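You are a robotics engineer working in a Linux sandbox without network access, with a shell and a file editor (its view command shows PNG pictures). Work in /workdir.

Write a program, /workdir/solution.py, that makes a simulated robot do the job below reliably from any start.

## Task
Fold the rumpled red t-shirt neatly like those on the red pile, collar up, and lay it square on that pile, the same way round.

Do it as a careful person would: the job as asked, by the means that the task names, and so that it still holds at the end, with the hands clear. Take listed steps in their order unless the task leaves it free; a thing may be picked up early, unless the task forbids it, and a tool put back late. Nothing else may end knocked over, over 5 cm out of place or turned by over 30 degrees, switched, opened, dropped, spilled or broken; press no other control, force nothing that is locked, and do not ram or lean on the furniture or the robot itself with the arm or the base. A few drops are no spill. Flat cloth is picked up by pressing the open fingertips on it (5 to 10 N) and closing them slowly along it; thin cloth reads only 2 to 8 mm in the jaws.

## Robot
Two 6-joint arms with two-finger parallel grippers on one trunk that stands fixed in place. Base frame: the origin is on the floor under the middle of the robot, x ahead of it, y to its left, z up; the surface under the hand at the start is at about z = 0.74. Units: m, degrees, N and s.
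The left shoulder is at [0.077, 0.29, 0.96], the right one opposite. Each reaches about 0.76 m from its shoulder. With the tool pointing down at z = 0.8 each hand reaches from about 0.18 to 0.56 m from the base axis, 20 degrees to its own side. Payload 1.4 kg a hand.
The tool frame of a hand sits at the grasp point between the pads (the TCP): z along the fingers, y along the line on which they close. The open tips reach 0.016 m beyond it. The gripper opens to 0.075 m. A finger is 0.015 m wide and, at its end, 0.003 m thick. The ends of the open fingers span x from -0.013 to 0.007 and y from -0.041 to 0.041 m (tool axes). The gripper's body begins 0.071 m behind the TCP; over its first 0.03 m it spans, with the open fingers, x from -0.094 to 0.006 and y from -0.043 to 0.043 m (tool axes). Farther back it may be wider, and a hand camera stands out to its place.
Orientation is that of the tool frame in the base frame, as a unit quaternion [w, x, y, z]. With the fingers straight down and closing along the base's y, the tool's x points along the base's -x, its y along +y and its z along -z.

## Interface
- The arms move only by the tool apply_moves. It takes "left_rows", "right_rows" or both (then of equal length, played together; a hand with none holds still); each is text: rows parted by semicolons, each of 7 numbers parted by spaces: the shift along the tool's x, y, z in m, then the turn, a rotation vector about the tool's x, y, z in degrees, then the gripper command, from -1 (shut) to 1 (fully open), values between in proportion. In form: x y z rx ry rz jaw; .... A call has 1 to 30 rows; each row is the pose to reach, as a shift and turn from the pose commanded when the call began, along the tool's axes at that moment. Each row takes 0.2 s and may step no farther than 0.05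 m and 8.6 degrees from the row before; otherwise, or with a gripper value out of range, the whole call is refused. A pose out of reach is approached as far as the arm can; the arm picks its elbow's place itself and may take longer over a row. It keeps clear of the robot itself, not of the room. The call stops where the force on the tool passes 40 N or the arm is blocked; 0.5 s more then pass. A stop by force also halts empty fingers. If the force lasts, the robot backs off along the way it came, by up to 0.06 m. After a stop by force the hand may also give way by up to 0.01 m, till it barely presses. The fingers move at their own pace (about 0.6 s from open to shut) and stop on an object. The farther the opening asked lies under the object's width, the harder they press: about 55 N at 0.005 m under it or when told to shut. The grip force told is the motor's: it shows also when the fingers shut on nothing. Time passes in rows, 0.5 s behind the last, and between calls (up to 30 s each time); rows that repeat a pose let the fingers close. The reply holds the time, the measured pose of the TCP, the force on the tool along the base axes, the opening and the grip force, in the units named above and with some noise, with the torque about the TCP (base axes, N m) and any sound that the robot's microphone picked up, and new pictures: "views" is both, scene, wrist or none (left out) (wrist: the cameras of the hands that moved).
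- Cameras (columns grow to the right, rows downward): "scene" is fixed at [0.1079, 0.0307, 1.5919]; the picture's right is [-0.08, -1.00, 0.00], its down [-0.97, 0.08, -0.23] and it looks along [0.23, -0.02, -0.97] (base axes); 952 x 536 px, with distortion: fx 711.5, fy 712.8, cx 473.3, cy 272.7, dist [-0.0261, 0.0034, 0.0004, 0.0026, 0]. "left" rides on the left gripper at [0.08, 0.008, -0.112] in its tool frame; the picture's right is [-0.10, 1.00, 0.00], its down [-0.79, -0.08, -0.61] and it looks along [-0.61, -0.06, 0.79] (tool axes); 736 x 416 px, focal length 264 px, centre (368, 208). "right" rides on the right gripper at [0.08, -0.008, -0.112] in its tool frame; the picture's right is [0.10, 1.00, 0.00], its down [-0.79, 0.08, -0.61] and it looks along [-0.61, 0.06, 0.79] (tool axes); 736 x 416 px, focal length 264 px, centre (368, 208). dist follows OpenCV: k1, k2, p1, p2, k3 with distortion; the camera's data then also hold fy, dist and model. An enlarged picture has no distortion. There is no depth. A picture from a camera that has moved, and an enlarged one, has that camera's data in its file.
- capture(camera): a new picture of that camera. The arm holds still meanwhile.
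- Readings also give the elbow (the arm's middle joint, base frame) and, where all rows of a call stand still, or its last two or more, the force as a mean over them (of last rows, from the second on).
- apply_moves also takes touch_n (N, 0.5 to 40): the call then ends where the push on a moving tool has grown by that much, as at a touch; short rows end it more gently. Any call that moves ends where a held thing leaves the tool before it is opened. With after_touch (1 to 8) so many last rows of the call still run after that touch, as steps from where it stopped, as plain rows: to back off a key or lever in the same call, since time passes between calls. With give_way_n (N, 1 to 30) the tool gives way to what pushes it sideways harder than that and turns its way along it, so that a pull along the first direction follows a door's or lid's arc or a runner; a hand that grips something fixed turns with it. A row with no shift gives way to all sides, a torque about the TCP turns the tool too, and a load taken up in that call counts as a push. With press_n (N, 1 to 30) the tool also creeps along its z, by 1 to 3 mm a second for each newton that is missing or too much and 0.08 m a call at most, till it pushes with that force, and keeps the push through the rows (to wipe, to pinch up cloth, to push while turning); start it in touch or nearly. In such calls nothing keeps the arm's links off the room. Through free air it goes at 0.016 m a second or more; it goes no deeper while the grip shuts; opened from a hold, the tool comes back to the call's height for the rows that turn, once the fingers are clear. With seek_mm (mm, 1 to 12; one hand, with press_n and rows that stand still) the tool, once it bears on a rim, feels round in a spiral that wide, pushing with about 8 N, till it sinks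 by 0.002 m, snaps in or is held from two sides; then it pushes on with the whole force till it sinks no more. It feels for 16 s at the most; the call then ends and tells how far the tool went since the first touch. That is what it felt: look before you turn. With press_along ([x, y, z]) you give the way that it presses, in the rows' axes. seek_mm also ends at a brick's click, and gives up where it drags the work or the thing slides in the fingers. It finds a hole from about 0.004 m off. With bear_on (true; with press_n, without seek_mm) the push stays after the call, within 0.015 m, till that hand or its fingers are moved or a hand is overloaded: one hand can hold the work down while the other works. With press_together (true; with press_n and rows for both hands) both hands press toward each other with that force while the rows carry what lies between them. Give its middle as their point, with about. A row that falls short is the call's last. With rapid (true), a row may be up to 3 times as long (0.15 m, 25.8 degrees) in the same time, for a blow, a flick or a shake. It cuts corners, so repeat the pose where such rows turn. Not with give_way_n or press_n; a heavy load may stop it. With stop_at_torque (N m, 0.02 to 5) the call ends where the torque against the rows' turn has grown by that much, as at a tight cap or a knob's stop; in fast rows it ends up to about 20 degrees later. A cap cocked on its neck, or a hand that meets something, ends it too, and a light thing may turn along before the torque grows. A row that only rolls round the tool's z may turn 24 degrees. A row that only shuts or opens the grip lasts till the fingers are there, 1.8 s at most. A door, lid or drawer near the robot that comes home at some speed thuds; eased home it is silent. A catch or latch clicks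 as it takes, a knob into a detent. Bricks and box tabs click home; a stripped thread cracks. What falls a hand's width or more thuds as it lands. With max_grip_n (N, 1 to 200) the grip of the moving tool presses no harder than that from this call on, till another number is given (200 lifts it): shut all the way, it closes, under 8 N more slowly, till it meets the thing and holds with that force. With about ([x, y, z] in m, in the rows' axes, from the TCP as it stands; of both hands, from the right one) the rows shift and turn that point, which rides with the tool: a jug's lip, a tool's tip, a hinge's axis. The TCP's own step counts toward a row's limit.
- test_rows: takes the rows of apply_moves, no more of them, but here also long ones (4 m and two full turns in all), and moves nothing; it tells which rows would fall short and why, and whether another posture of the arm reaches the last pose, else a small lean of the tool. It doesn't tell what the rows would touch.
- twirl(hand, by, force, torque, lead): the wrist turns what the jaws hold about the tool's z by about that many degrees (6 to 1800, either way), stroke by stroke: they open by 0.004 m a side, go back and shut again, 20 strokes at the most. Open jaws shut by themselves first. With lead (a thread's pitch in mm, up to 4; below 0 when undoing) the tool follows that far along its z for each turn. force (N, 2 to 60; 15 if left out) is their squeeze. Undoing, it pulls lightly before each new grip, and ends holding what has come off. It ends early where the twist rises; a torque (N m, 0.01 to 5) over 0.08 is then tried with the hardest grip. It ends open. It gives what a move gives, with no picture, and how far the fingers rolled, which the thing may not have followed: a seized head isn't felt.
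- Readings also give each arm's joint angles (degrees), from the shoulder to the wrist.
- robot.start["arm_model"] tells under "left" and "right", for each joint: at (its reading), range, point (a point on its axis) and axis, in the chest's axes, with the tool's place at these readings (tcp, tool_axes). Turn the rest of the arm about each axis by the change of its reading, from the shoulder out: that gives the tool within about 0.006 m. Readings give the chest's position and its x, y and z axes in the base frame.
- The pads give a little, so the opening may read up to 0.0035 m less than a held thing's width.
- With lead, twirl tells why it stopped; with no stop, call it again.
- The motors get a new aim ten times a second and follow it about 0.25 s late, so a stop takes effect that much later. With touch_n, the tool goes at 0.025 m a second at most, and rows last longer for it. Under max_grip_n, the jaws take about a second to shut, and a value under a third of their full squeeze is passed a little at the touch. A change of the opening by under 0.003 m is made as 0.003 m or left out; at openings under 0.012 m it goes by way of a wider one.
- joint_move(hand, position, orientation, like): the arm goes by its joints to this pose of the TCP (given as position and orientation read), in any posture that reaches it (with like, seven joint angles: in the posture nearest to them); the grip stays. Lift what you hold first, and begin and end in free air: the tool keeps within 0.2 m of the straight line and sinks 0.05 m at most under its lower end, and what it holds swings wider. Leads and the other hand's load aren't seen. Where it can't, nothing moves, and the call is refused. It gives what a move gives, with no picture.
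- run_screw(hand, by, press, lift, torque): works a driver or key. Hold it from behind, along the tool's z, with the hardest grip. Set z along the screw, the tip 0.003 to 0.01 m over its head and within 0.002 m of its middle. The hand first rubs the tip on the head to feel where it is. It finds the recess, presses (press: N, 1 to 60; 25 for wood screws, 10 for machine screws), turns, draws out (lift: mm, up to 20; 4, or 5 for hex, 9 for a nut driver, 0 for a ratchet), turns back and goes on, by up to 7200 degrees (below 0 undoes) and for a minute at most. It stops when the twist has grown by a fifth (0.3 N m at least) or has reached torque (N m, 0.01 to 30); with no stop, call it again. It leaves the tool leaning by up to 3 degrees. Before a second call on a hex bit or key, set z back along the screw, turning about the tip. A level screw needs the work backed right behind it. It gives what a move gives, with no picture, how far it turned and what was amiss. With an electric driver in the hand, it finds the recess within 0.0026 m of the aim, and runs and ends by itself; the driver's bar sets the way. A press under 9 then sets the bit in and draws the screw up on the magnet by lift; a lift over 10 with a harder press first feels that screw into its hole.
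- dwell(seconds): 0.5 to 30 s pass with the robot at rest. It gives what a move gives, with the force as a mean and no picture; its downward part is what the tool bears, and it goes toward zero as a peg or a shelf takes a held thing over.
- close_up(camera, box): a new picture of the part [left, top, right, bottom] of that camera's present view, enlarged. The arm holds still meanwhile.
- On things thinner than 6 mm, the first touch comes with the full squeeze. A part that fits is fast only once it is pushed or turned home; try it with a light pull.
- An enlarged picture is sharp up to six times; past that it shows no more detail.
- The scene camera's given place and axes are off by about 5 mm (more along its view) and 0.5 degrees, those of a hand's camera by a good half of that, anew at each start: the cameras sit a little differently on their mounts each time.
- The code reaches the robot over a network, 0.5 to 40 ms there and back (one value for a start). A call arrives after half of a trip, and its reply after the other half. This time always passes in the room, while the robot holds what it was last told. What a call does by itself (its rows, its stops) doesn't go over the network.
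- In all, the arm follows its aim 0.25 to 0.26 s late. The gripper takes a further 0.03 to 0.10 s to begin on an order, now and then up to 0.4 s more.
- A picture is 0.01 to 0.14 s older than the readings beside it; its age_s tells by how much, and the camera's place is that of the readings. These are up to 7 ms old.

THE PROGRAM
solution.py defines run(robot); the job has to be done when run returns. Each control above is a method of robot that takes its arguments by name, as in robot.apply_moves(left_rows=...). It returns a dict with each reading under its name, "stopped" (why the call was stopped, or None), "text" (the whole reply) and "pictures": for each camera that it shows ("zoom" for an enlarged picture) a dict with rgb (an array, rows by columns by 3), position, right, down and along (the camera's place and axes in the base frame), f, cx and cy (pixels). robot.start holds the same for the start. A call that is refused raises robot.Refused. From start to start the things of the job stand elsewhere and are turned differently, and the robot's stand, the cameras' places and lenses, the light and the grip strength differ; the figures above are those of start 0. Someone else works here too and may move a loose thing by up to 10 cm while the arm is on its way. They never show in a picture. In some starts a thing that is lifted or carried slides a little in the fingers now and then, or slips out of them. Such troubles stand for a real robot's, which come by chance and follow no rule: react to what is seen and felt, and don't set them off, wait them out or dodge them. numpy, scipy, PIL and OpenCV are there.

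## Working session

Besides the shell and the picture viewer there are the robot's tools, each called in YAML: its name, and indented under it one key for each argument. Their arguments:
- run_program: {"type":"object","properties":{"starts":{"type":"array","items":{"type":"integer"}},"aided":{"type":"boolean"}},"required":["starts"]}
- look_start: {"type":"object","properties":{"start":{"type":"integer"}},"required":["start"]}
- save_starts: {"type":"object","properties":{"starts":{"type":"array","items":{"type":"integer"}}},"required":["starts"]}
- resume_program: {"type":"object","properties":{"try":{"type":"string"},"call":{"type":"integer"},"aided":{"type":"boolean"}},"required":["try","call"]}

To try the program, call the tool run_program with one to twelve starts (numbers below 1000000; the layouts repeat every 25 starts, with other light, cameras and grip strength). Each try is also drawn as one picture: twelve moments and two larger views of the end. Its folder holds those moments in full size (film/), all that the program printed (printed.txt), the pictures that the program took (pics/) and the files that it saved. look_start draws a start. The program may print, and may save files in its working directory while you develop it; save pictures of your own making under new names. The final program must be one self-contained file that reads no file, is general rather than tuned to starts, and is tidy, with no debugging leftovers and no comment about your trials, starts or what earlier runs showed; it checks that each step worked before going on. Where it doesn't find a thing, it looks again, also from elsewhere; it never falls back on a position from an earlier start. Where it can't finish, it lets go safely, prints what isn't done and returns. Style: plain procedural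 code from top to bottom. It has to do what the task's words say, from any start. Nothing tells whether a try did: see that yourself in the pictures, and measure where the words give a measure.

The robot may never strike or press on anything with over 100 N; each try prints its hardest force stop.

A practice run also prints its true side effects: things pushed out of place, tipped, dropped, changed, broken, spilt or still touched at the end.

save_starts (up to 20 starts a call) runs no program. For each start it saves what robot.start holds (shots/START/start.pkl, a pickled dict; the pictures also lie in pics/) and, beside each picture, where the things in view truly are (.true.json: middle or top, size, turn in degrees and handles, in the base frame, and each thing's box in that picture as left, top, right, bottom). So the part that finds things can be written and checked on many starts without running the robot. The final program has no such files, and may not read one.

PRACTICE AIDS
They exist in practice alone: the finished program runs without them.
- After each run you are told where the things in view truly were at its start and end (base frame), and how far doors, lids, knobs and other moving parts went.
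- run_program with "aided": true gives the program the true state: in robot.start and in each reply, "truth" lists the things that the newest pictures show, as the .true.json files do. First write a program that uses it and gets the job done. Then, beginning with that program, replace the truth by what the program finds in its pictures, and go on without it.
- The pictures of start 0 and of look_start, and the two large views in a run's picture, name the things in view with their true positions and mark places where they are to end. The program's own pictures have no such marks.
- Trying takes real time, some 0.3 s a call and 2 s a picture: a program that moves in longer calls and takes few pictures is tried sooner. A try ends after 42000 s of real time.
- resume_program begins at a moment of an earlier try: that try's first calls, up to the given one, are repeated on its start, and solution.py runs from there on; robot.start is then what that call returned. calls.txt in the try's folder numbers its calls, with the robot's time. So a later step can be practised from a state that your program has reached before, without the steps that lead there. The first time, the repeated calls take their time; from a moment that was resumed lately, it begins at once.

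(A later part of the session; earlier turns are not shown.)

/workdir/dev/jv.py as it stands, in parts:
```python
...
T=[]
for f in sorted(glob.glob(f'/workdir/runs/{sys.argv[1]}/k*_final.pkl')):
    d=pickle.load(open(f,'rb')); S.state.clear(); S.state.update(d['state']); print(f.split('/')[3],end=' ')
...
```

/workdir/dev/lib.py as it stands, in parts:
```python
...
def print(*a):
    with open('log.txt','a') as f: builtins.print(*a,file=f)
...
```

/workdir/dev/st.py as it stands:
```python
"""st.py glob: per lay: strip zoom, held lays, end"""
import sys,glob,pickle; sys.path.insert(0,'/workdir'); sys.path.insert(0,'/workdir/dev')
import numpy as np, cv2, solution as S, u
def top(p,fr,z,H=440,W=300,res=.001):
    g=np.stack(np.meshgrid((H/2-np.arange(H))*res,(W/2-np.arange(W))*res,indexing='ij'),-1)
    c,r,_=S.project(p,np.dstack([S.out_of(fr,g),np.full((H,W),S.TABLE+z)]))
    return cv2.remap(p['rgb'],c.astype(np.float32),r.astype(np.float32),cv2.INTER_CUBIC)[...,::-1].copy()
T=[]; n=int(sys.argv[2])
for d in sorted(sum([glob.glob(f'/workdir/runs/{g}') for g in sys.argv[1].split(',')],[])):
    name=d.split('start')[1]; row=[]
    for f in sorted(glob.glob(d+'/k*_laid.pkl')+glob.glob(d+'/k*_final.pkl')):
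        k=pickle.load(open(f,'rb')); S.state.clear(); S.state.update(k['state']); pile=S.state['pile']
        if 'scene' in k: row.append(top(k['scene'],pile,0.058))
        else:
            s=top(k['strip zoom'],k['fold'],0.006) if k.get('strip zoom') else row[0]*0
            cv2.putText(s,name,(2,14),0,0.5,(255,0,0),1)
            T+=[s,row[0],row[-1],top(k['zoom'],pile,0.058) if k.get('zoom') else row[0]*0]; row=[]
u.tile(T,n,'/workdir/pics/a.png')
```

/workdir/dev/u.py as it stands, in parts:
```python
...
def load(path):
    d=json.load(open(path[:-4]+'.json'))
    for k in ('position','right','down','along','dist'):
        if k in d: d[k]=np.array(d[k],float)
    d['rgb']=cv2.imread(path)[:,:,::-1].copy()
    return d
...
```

```bash
cd /workdir && for r in runs/050_* runs/057_start4134 runs/057_start4147; do echo == $r; grep -E "SIDES|HEM|CUFFS|OPEN|SHAKE|DRAW|ONTO|JUDGE|TAKE|plan" $r/log.txt | sed -E 's/^\[[0-9]+\|[0-9.]+\] //' | dev/f 130 | grep -v "^plan" | sed -E "s/'//g; s/([0-9]\.[0-9])[0-9]{6,}/\1/g" | cut -c1-110; done
```

```text
== runs/050_start3009
OPEN HEAP -175.2 [.44 .187]
CUFFS {left: ([.408 .479]) right: ([.561 .111])} .7759659983906959 [1 1]
HEM {left: ([.276 .441]) right: ([.27  .159])} .053943424274388474
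SIDES [.452 .232 -23.697] {right: ([.572 .103]) left: ([.219 .246])} 5.9 25.0
ONTO PILE [.41 .249 -60.99] [.654 .022 46.56]
JUDGE size [233.219 191.035] low [-115.127 -83.928] high [118.091 107.107] out 4 neck [76.311 18.005] hull [-5
== runs/050_start3014
OPEN HEAP -172.9 [.404 .21]
CUFFS {left: ([.411 .469]) right: ([.577 .143])} 8.7 [1 1]
HEM {left: ([.274 .429]) right: ([.283 .153])} .017011552175907406
SIDES [.453 .259 -21.73] {right: ([.573 .136]) left: ([.22  .264])} 10.7 26.6
HEM {left: ([.303 .471]) right: ([.197 .207])} 3.6
SIDES [.447 .251 -27.122] {right: ([.565 .122]) left: ([.222 .279])} 6.5 26.5
ONTO PILE [.39 .259 -64.085] [.657 .031 45.571]
JUDGE size [220.449 209.559] low [-117.828 -92.82] high [102.621 116.739] out 7 neck [59.527 -8.102] hull [-73
TAKE OFF [.567 -.055 45.571]
CUFFS {left: ([.516 .307]) right: ([.458 .128])} .3736480044670124 [0 0]
CUFFS {left: ([.53  .438]) right: ([.446 .161])} .7425792119920982 [1 1]
HEM {left: ([.227 .471]) right: ([.252 .191])} .06126936807577186
SIDES [.45 .259 -23.004] {right: ([.572 .137]) left: ([.222 .271])} 11.1 26.8
HEM {left: ([.309 .478]) right: ([.196 .216])} 4.8
SIDES [.443 .25 -26.178] {right: ([.559 .122]) left: ([.215 .277])} 5.4 26.7
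ONTO PILE [.391 .249 -61.409] [.657 .03 45.822]
JUDGE size [219.673 217.626] low [-116.961 -100.259] high [102.712 117.367] out 6 neck [64.079 -4.277] hull [-
TAKE OFF [.566 -.051 45.822]
CUFFS {left: ([.523 .326]) right: ([.468 .141])} .4797508059599686 [0 0]
HEM {left: ([.232 .441]) right: ([.216 .207])} .40493004651197095
SIDES [.448 .286 -19.954] {right: ([.563 .169]) left: ([.231 .308])} 22.1 26.7
HEM {left: ([.297 .47]) right: ([.214 .246])} 6.8
SIDES [.448 .285 -21.452] {right: ([.564 .169]) left: ([.229 .313])} 23.5 26.9
CUFFS {left: ([.589 .374]) right: ([.497 .127])} 1.0 [1 1]
CUFFS {left: ([.535 .477]) right: ([.51  .157])} 4.6 [1 1]
HEM {left: ([.227 .447]) right: ([.268 .163])} .07630711022829702
SIDES [.445 .257 -21.58] {right: ([.574 .144]) left: ([.216 .263])} 14.6 26.8
HEM {left: ([.292 .475]) right: ([.195 .209])} 4.3
SIDES [.444 .241 -26.434] {right: ([.563 .111]) left: ([.222 .272])} 5.4 26.7
ONTO PILE [.386 .259 -64.034] [.657 .032 45.857]
JUDGE size [218.938 221.188] low [-121.204 -107.879] high [97.734 113.309] out 15 neck [60.472 -15.637] hull [
== runs/050_start3019
OPEN HEAP -175.1 [.432 .174]
OPEN HEAP -175.6 [.444 -.024]
CUFFS {left: ([.378 .429]) right: ([.592 .234])} 137.1 [1 1]
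SHAKE {left: ([.607 .287]) right: ([.365 .131])} right False .08392
SIDES [.433 .379 85.764] {left: ([.369 .542]) right: ([.343 .179])} 1.3e-05 39.8
SIDES [.433 .379 85.764] {left: ([.52  .526]) right: ([.481 .159])} 9.2 50.8
ONTO PILE [.436 .178 31.947] [.653 .037 46.169]
JUDGE size [217.476 196.343] low [-111.71 -98.506] high [105.766 97.837] out 10 neck [76.314 5.219] hull [-63.
== runs/050_start3020
OPEN HEAP 131.1 [.298 -.112]
CUFFS {left: ([.382 .125]) right: ([.646 -.166])} .04178421223643223 [1 1]
HEM {left: ([.305 .017]) right: ([.383 -.245])} .020626034488278534
SIDES [.49 -.033 7.107] {left: ([.638 .073]) right: ([.261 .016])} .08442511257053932 .6788543683801809
SIDES [.49 -.033 7.107] {right: ([.638 .073]) left: ([.261 .016])} 15.0 3.6
ONTO PILE [.469 .016 16.206] [.43 -.315 2.61]
JUDGE size [220.68 177.744] low [-115.057 -89.691] high [105.623 88.053] out 7 neck [80.693 -10.028] hull [-68
== runs/050_start3022
OPEN HEAP -171.8 [.323 .194]
CUFFS {left: ([.269 .432]) right: ([.539 .179])} 7.0 [1 1]
HEM {left: ([.25  .409]) right: ([.274 .133])} .0016576403796287264
SIDES [.44 .295 -23.855] {right: ([.551 .173]) left: ([.22  .316])} 22.0 42.5
HEM {left: ([.295 .503]) right: ([.189 .255])} 21.8
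SIDES [.435 .297 -25.054] {right: ([.546 .17]) left: ([.211 .323])} 18.6 42.5
CUFFS {left: ([.583 .412]) right: ([.457 .099])} 37.7 [1 1]
CUFFS {left: ([.526 .5]) right: ([.509 .148])} 59.2 [1 1]
SHAKE {left: ([.22  .472]) right: ([.227 .202])} right False .126112
HEM {left: ([.245 .439]) right: ([.245 .159])} .0060913290911196885
SIDES [.427 .287 -25.936] {right: ([.537 .16]) left: ([.212 .318])} 10.4 42.5
SHAKE {left: ([.233 .375]) right: ([.444 .116])} right False .064832
SHAKE {left: ([.495 .248]) right: ([.276 .089])} left False .095568
HEM {left: ([.235 .472]) right: ([.205 .199])} 1.1
HEM {left: ([.295 .503]) right: ([.165 .256])} 61.1
CUFFS {left: ([.307 .497]) right: ([.43  .099])} .01367271389551453 [1 1]
SHAKE {left: ([.324 .412]) right: ([.404 .153])} right False .080812
SHAKE {left: ([.609 .244]) right: ([.402 .079])} left True .12728799999999998
HEM {left: ([.483 .506]) right: ([.215 .463])} 424.9
CUFFS {left: ([.559 .244]) right: ([.247 .144])} 5.6 [1 1]
HEM {left: ([.236 .483]) right: ([.238 .199])} .0220969241137135
SIDES [.434 .287 -25.022] {right: ([.532 .155]) left: ([.208 .315])} 8.8 42.5
ONTO PILE [.394 .272 -53.391] [.578 .02 45.612]
JUDGE size [215.475 201.202] low [-120.096 -101.214] high [95.378 99.988] out 12 neck [65.692 -25.436] hull [-
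== runs/050_start3711
OPEN HEAP 137.8 [.304 -.041]
CUFFS {left: ([.346 .15]) right: ([.627 -.106])} .01890384260439919 [1 1]
HEM {left: ([.308 .069]) right: ([.383 -.194])} .026899048265532848
SIDES [.485 -.021 4.403] {left: ([.636 .077]) right: ([.267 .033])} .05092457722638631 .4709467387760811
SIDES [.485 -.021 4.403] {right: ([.636 .077]) left: ([.267 .033])} 15.1 3.4
SIDES [.485 -.021 4.403] {left: ([.65  -.074]) right: ([.279 -.108])} 26.6 .32979356767937607
ONTO PILE [.466 .019 16.774] [.432 -.344 .598]
JUDGE size [211.825 188.546] low [-112.284 -87.302] high [99.541 101.244] out 8 neck [68.267 4.165] hull [-76.
TAKE OFF [.319 -.352 .598]
CUFFS {left: ([.488 .033]) right: ([.495 -.115])} .00266818845774748 [0 0]
CUFFS {left: ([.534 .088]) right: ([.619 -.066])} .0016997891614396357 [1 0]
HEM {left: ([.273 .067]) right: ([.3  -.195])} .023760130650613477
SIDES [.487 -.016 5.44] {left: ([.632 .071]) right: ([.261 .034])} .0707422020928693 .4774302765969875
SIDES [.487 -.016 5.44] {right: ([.632 .071]) left: ([.261 .034])} 10.2 3.4
SIDES [.487 -.016 5.44] {left: ([.646 -.08]) right: ([.275 -.103])} 27.0 .338199859523831
SIDES [.487 -.016 5.44] {right: ([.646 -.08]) left: ([.275 -.103])} 26.6 3.3
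ONTO PILE [.471 .021 16.433] [.432 -.344 .534]
JUDGE size [214.134 182.888] low [-113.09 -83.735] high [101.044 99.153] out 10 neck [66.223 4.251] hull [-78.
== runs/057_start4134
OPEN HEAP -175.7 [.429 .185] [.475 .001] .07992364056955525
CUFFS {left: ([.397 .471]) right: ([.561 .121])} 1.2 [1 1]
HEM {left: ([.252 .439]) right: ([.254 .155])} .13640842686210636
SIDES [.436 .265 -10.634] {left: ([.584 .177]) right: ([.211 .23])} 3.9 18.4
SHAKE {left: ([.246 .174]) right: ([.54  .131])} right False .06914
SHAKE {left: ([.527 .201]) right: ([.28  .115])} left False .0638
SHAKE {left: ([.227 .373]) right: ([.515 .172])} left False .082176
SHAKE {left: ([.631 .276]) right: ([.414 .097])} left True .103656
CUFFS {left: ([.328 .422]) right: ([.457 .113])} 1.0e-05 [1 1]
SHAKE {left: ([.603 .253]) right: ([.4  .065])} right False .108528
HEM {left: ([.588 .449]) right: ([.553 .165])} 27.9
CUFFS {left: ([.297 .528]) right: ([.244 .145])} .9693846489488593 [1 1]
HEM {left: ([.654 .267]) right: ([.466 .043])} .0713062394210587
SIDES [.436 .307 175.972] {right: ([.274 .247]) left: ([.649 .224])} 3.6 76.4
ONTO PILE [.429 .291 -56.39] [.649 .018 45.488]
JUDGE size [214.22 226.932] low [-114.121 -104.151] high [100.1 122.782] out 8 neck [61.864 12.574] hull [-54.
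== runs/057_start4147
OPEN HEAP -167.2 [.319 .195] [.392 .02] .07526576901879661
CUFFS {left: ([.278 .427]) right: ([.541 .174])} 5.9 [1 1]
HEM {left: ([.266 .389]) right: ([.256 .107])} .026630588890181887
SIDES [.429 .305 -8.658] {left: ([.576 .213]) right: ([.198 .265])} 7.2 14.6
SHAKE {left: ([.621 .215]) right: ([.289 .073])} right False .076836
CUFFS {left: ([.612 .327]) right: ([.305 .318])} 7.7 [1 0]
HEM {left: ([.632 .208]) right: ([.391 .031])} .19957224846078833
CUFFS {left: ([.461 .472]) right: ([.337 .16])} 3.4 [1 1]
HEM {left: ([.679 .155]) right: ([.427 .049])} 2.8
SIDES [.432 .264 -173.098] {right: ([.268 .293]) left: ([.641 .335])} 16.1 78.2
CUFFS {left: ([.327 .407]) right: ([.366 .082])} 2.6e-05 [1 1]
HEM {left: ([.614 .215]) right: ([.414 .002])} 4.9
CUFFS {left: ([.429 .49]) right: ([.354 .147])} .6826008108312319 [1 1]
HEM {left: ([.669 .164]) right: ([.419 .043])} 1.5
CUFFS {left: ([.314 .412]) right: ([.337 .082])} 4.4e-05 [1 1]
HEM {left: ([.677 .159]) right: ([.425 .046])} 2.5
SIDES [.444 .256 -170.831] {right: ([.279 .279]) left: ([.645 .334])} 15.5 76.4
ONTO PILE [.406 .286 -57.369] [.658 -.023 45.611]
JUDGE size [212.622 211.017] low [-156.193 -124.926] high [56.429 86.09] out 28 neck [52.436 -18.312] hull [-1
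```

```bash
cd /workdir && cat dev/cv.py; cat /tmp/j.py; cat dev/jv.py; ls runs/*/k*final.pkl | wc -l; ls runs/*/k*final.pkl | sed 's/runs\///; s/_final.pkl//; s/_start/:/' | tr '\n' ' '
```

```text
"cv.py run... : the charts that the program made"
import sys,glob,pickle; sys.path.insert(0,'/workdir'); sys.path.insert(0,'/workdir/dev')
import numpy as np, cv2, solution as S, u, lv
T=[]
for d in sys.argv[2:]:
  for f in sorted(glob.glob('/workdir/runs/'+d+'/k*_look.pkl')+glob.glob('/workdir/runs/'+d+'/k*_final.pkl')):
    k=pickle.load(open(f,'rb')); S.state.clear(); S.state.update(k['state'])
    if 'chart' in k:
        im=np.uint8([[0,0,0],[200,200,200],[160,0,0],[150,170,255],[40,40,190]])[k['chart']]
        if k['mask'] is not None: im[k['mask']&~S.shrunk(k['mask'],1)]=(0,255,0)
        c=int((S.state['table'][1]+0.8)/0.002); im=im[:360,max(c-220,0):max(c-220,0)+440][::-1,::-1].copy()
    elif k.get('strip zoom'): im=lv.top(k['strip zoom'],k['fold']+[0,0,90],0.006,440,0.00115)[40:400].copy()
    else: continue
    cv2.putText(im,f.split('start')[1][:8],(2,16),0,0.6,(255,0,0),2); T.append(im)
u.tile(T,int(sys.argv[1]),'/workdir/pics/a.png')
import glob,pickle,sys,numpy as np,os
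sys.path.insert(0,'/workdir'); import solution as S
S.dbg=lambda *a: print(*[np.round(x) if isinstance(x,np.ndarray) else x for x in a])
for f in sorted(glob.glob('/workdir/runs/04[5689]_*/k*final.pkl')):
    k=pickle.load(open(f,'rb')); S.state.update(k['state']); print(f.split('start')[1][:5],end=' '); S.judge(k['before'],k['after'])
for f in sorted(glob.glob('/workdir/runs/04[68]_*/k*laid.pkl')):
    k=pickle.load(open(f,'rb')); S.state.update(k['state']); print(f.split('start')[1],[S.front_marks(S.chart_of(k['scene'],S.PILE_HEIGHT+h),k['pile']) for h in (0.012,0.022)])
#!/usr/bin/env python3
"""jv.py glob cols: before/after wrist pictures of the pile from above, with the judged outline"""
import sys,glob,pickle; sys.path.insert(0,'/workdir'); sys.path.insert(0,'/workdir/dev')
import numpy as np, cv2, solution as S, u
S.dbg=lambda *a: print(*[np.round(x) if isinstance(x,np.ndarray) else x for x in a])
def top(p,fr,z,n=320):
    g=np.stack(np.meshgrid((n/2-np.arange(n))*.001,(n/2-np.arange(n))*.001,indexing='ij'),-1)
    c,r,_=S.project(p,np.dstack([S.out_of(fr,g),np.full((n,n),S.TABLE+z)]))
    return cv2.remap(p['rgb'],c.astype(np.float32),r.astype(np.float32),cv2.INTER_CUBIC)[...,::-1].copy()
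T=[]
for f in sorted(glob.glob(f'/workdir/runs/{sys.argv[1]}/k*_final.pkl')):
    d=pickle.load(open(f,'rb')); S.state.clear(); S.state.update(d['state']); print(f.split('/')[3],end=' ')
    S.judge(d['before'],d['after'])
    fr=S.find_pile(d['before']); fr=S.state['pile'] if fr is None else fr
    print('   eye',S.into(fr,d['before']['position'][:2]),d['before']['position'][2])
    for p,z in ((d['before'],0.042),(d['after'],0.051)):
        im=top(p,fr,z); cv2.rectangle(im,(160-91,160-111),(160+91,160+111),(0,255,0),1); cv2.putText(im,f.split('/')[3][4:],(2,12),0,0.45,(0,0,0),1); T.append(im)
u.tile(T,int(sys.argv[2]),'/workdir/pics/a.png')
68
040:201/k17 040:204/k17 040:205/k20 040:211/k17 040:212/k17 041:100/k04 042:100/k04 043:300/k17 043:302/k17 043:309/k17 043:401/k17 043:405/k17 043:411/k22 043:504/k17 043:512/k19 043:513/k17 043:608/k19 043:615/k17 043:621/k17 044:700/k17 044:808/k17 044:901/k20 044:905/k17 045:1000/k20 045:1001/k23 045:1005/k23 045:911/k25 045:913/k25 045:915/k24 046:1100/k18 046:1122/k18 046:1202/k18 046:1203/k20 046:1213/k18 048:1306/k18 048:1309/k19 048:1312/k18 048:1702/k18 048:1715/k16 048:1715/k28 049:2008/k20 049:2013/k18 049:2013/k48 049:2014/k30 049:2020/k20 049:2020/k59 049:2022/k43 050:3009/k19 050:3014/k22 050:3014/k43 050:3014/k73 050:3019/k18 050:3020/k18 050:3022/k59 050:3711/k18 050:3711/k35 051:3014/k04 052:3014/k04 053:3014/k04 054:3014/k04 055:3014/k04 056:3014/k04 057:4109/k19 057:4114/k18 057:4119/k19 057:4122/k18 057:4134/k46 057:4147/k56 
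```

```bash
cd /workdir && python3 - <<'E'
import glob,pickle,sys,numpy as np
sys.path.insert(0,'.'); import solution as S
for f in sorted(glob.glob('runs/057_start4147/k*_look.pkl')):
    k=pickle.load(open(f,'rb')); t=k['state'].get('truth') or []
    print(f[-12:],k['state']['pile'],[(x.get('name','')[:22],np.round(x.get('middle',x.get('top',[0,0,0])),3).tolist(),x.get('turn')) for x in t if 'fold' in x.get('name','') or 'pile' in x.get('name','')][:2])
E
python3 dev/cv.py 6 057_start4147
```

```text
k01_look.pkl [ 0.581  0.026 46.827] []
k03_look.pkl [ 0.581  0.026 46.827] [('folded red t-shirt', [0, 0, 0], None), ('folded red t-shirt', [0, 0, 0], None)]
k05_look.pkl [ 0.581  0.026 46.827] []
k08_look.pkl [ 0.581  0.026 46.827] []
k11_look.pkl [ 0.581  0.026 46.611] []
k14_look.pkl [ 0.581  0.026 46.611] []
k17_look.pkl [ 0.581  0.026 46.611] []
k20_look.pkl [ 0.581  0.026 46.611] []
k23_look.pkl [ 0.581  0.026 46.611] []
k26_look.pkl [ 0.581  0.026 46.611] []
k29_look.pkl [ 0.581  0.026 46.611] []
k32_look.pkl [ 0.581  0.026 46.611] []
k35_look.pkl [ 0.581  0.026 46.611] []
k38_look.pkl [ 0.581  0.026 46.611] []
k41_look.pkl [ 0.581  0.026 46.611] []
k44_look.pkl [ 0.581  0.026 46.611] []
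k47_look.pkl [ 0.581  0.026 46.611] []
k50_look.pkl [ 0.581  0.026 46.611] []
```

View /workdir/pics/a.png

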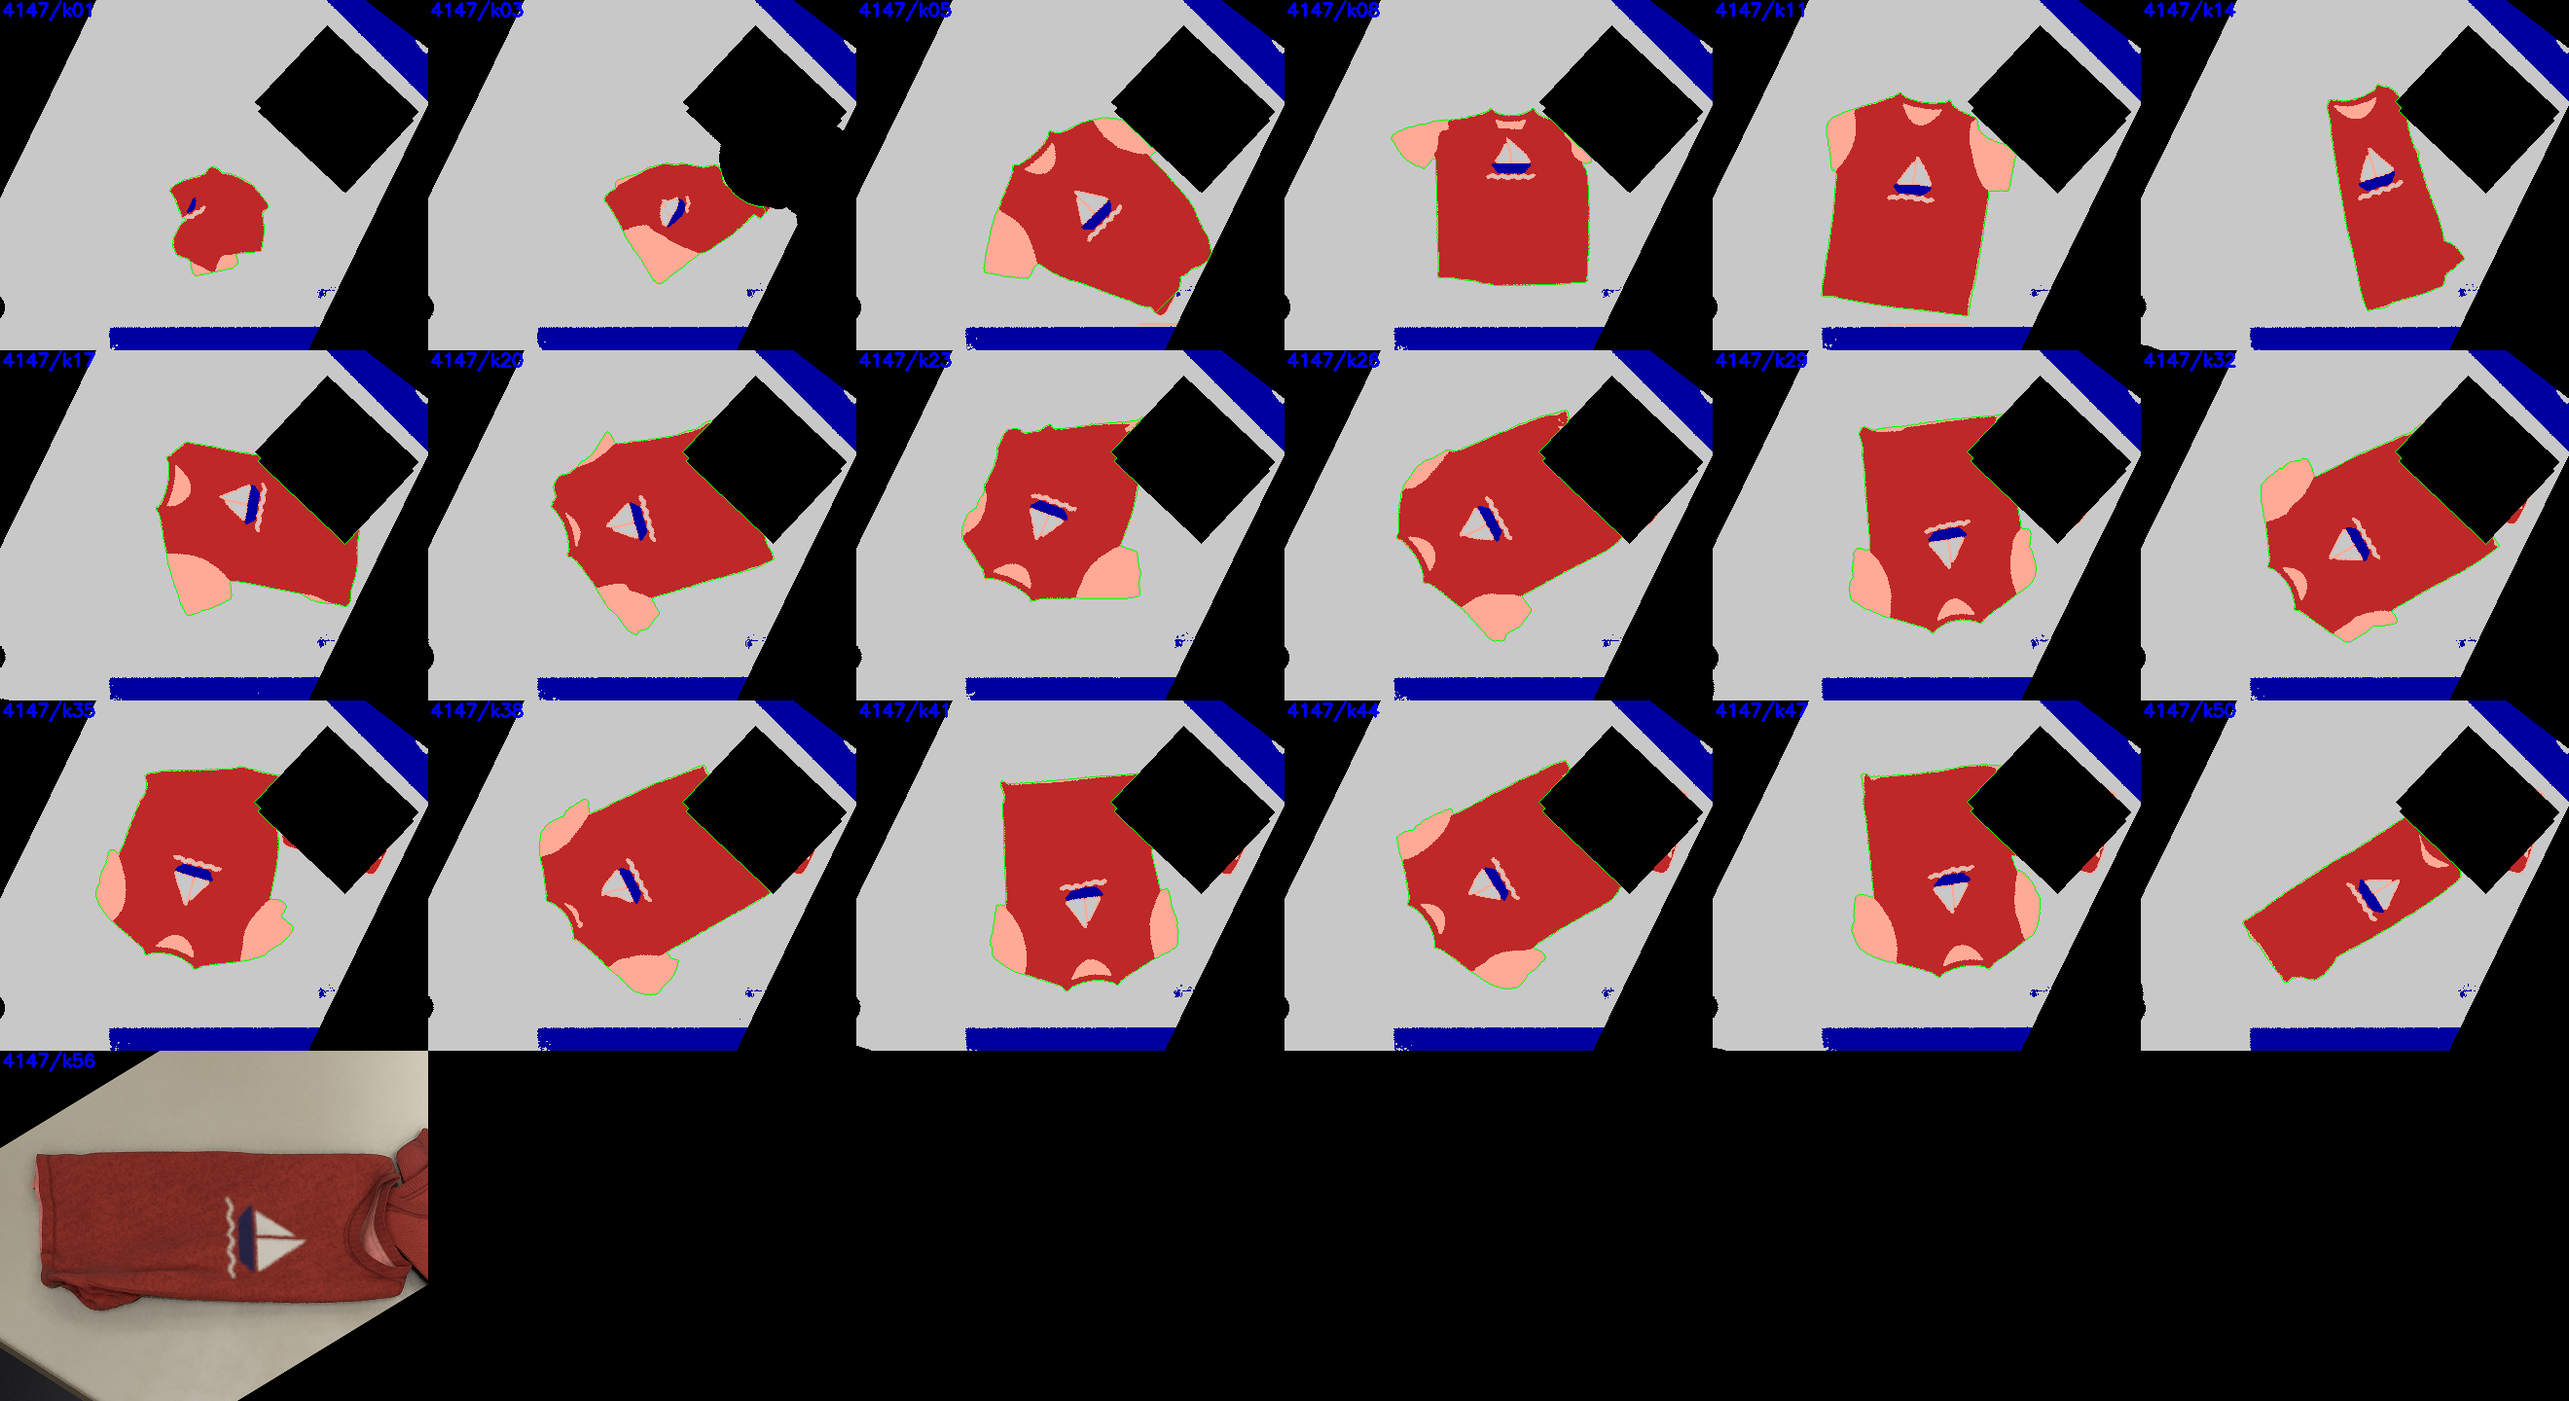

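```bash
cd /workdir && python3 dev/st.py '057_*' 6 >/dev/null; python3 -c "
import cv2;print(cv2.imread('/workdir/pics/a.png').shape)"
```

```text
(1760, 1800, 3)
```

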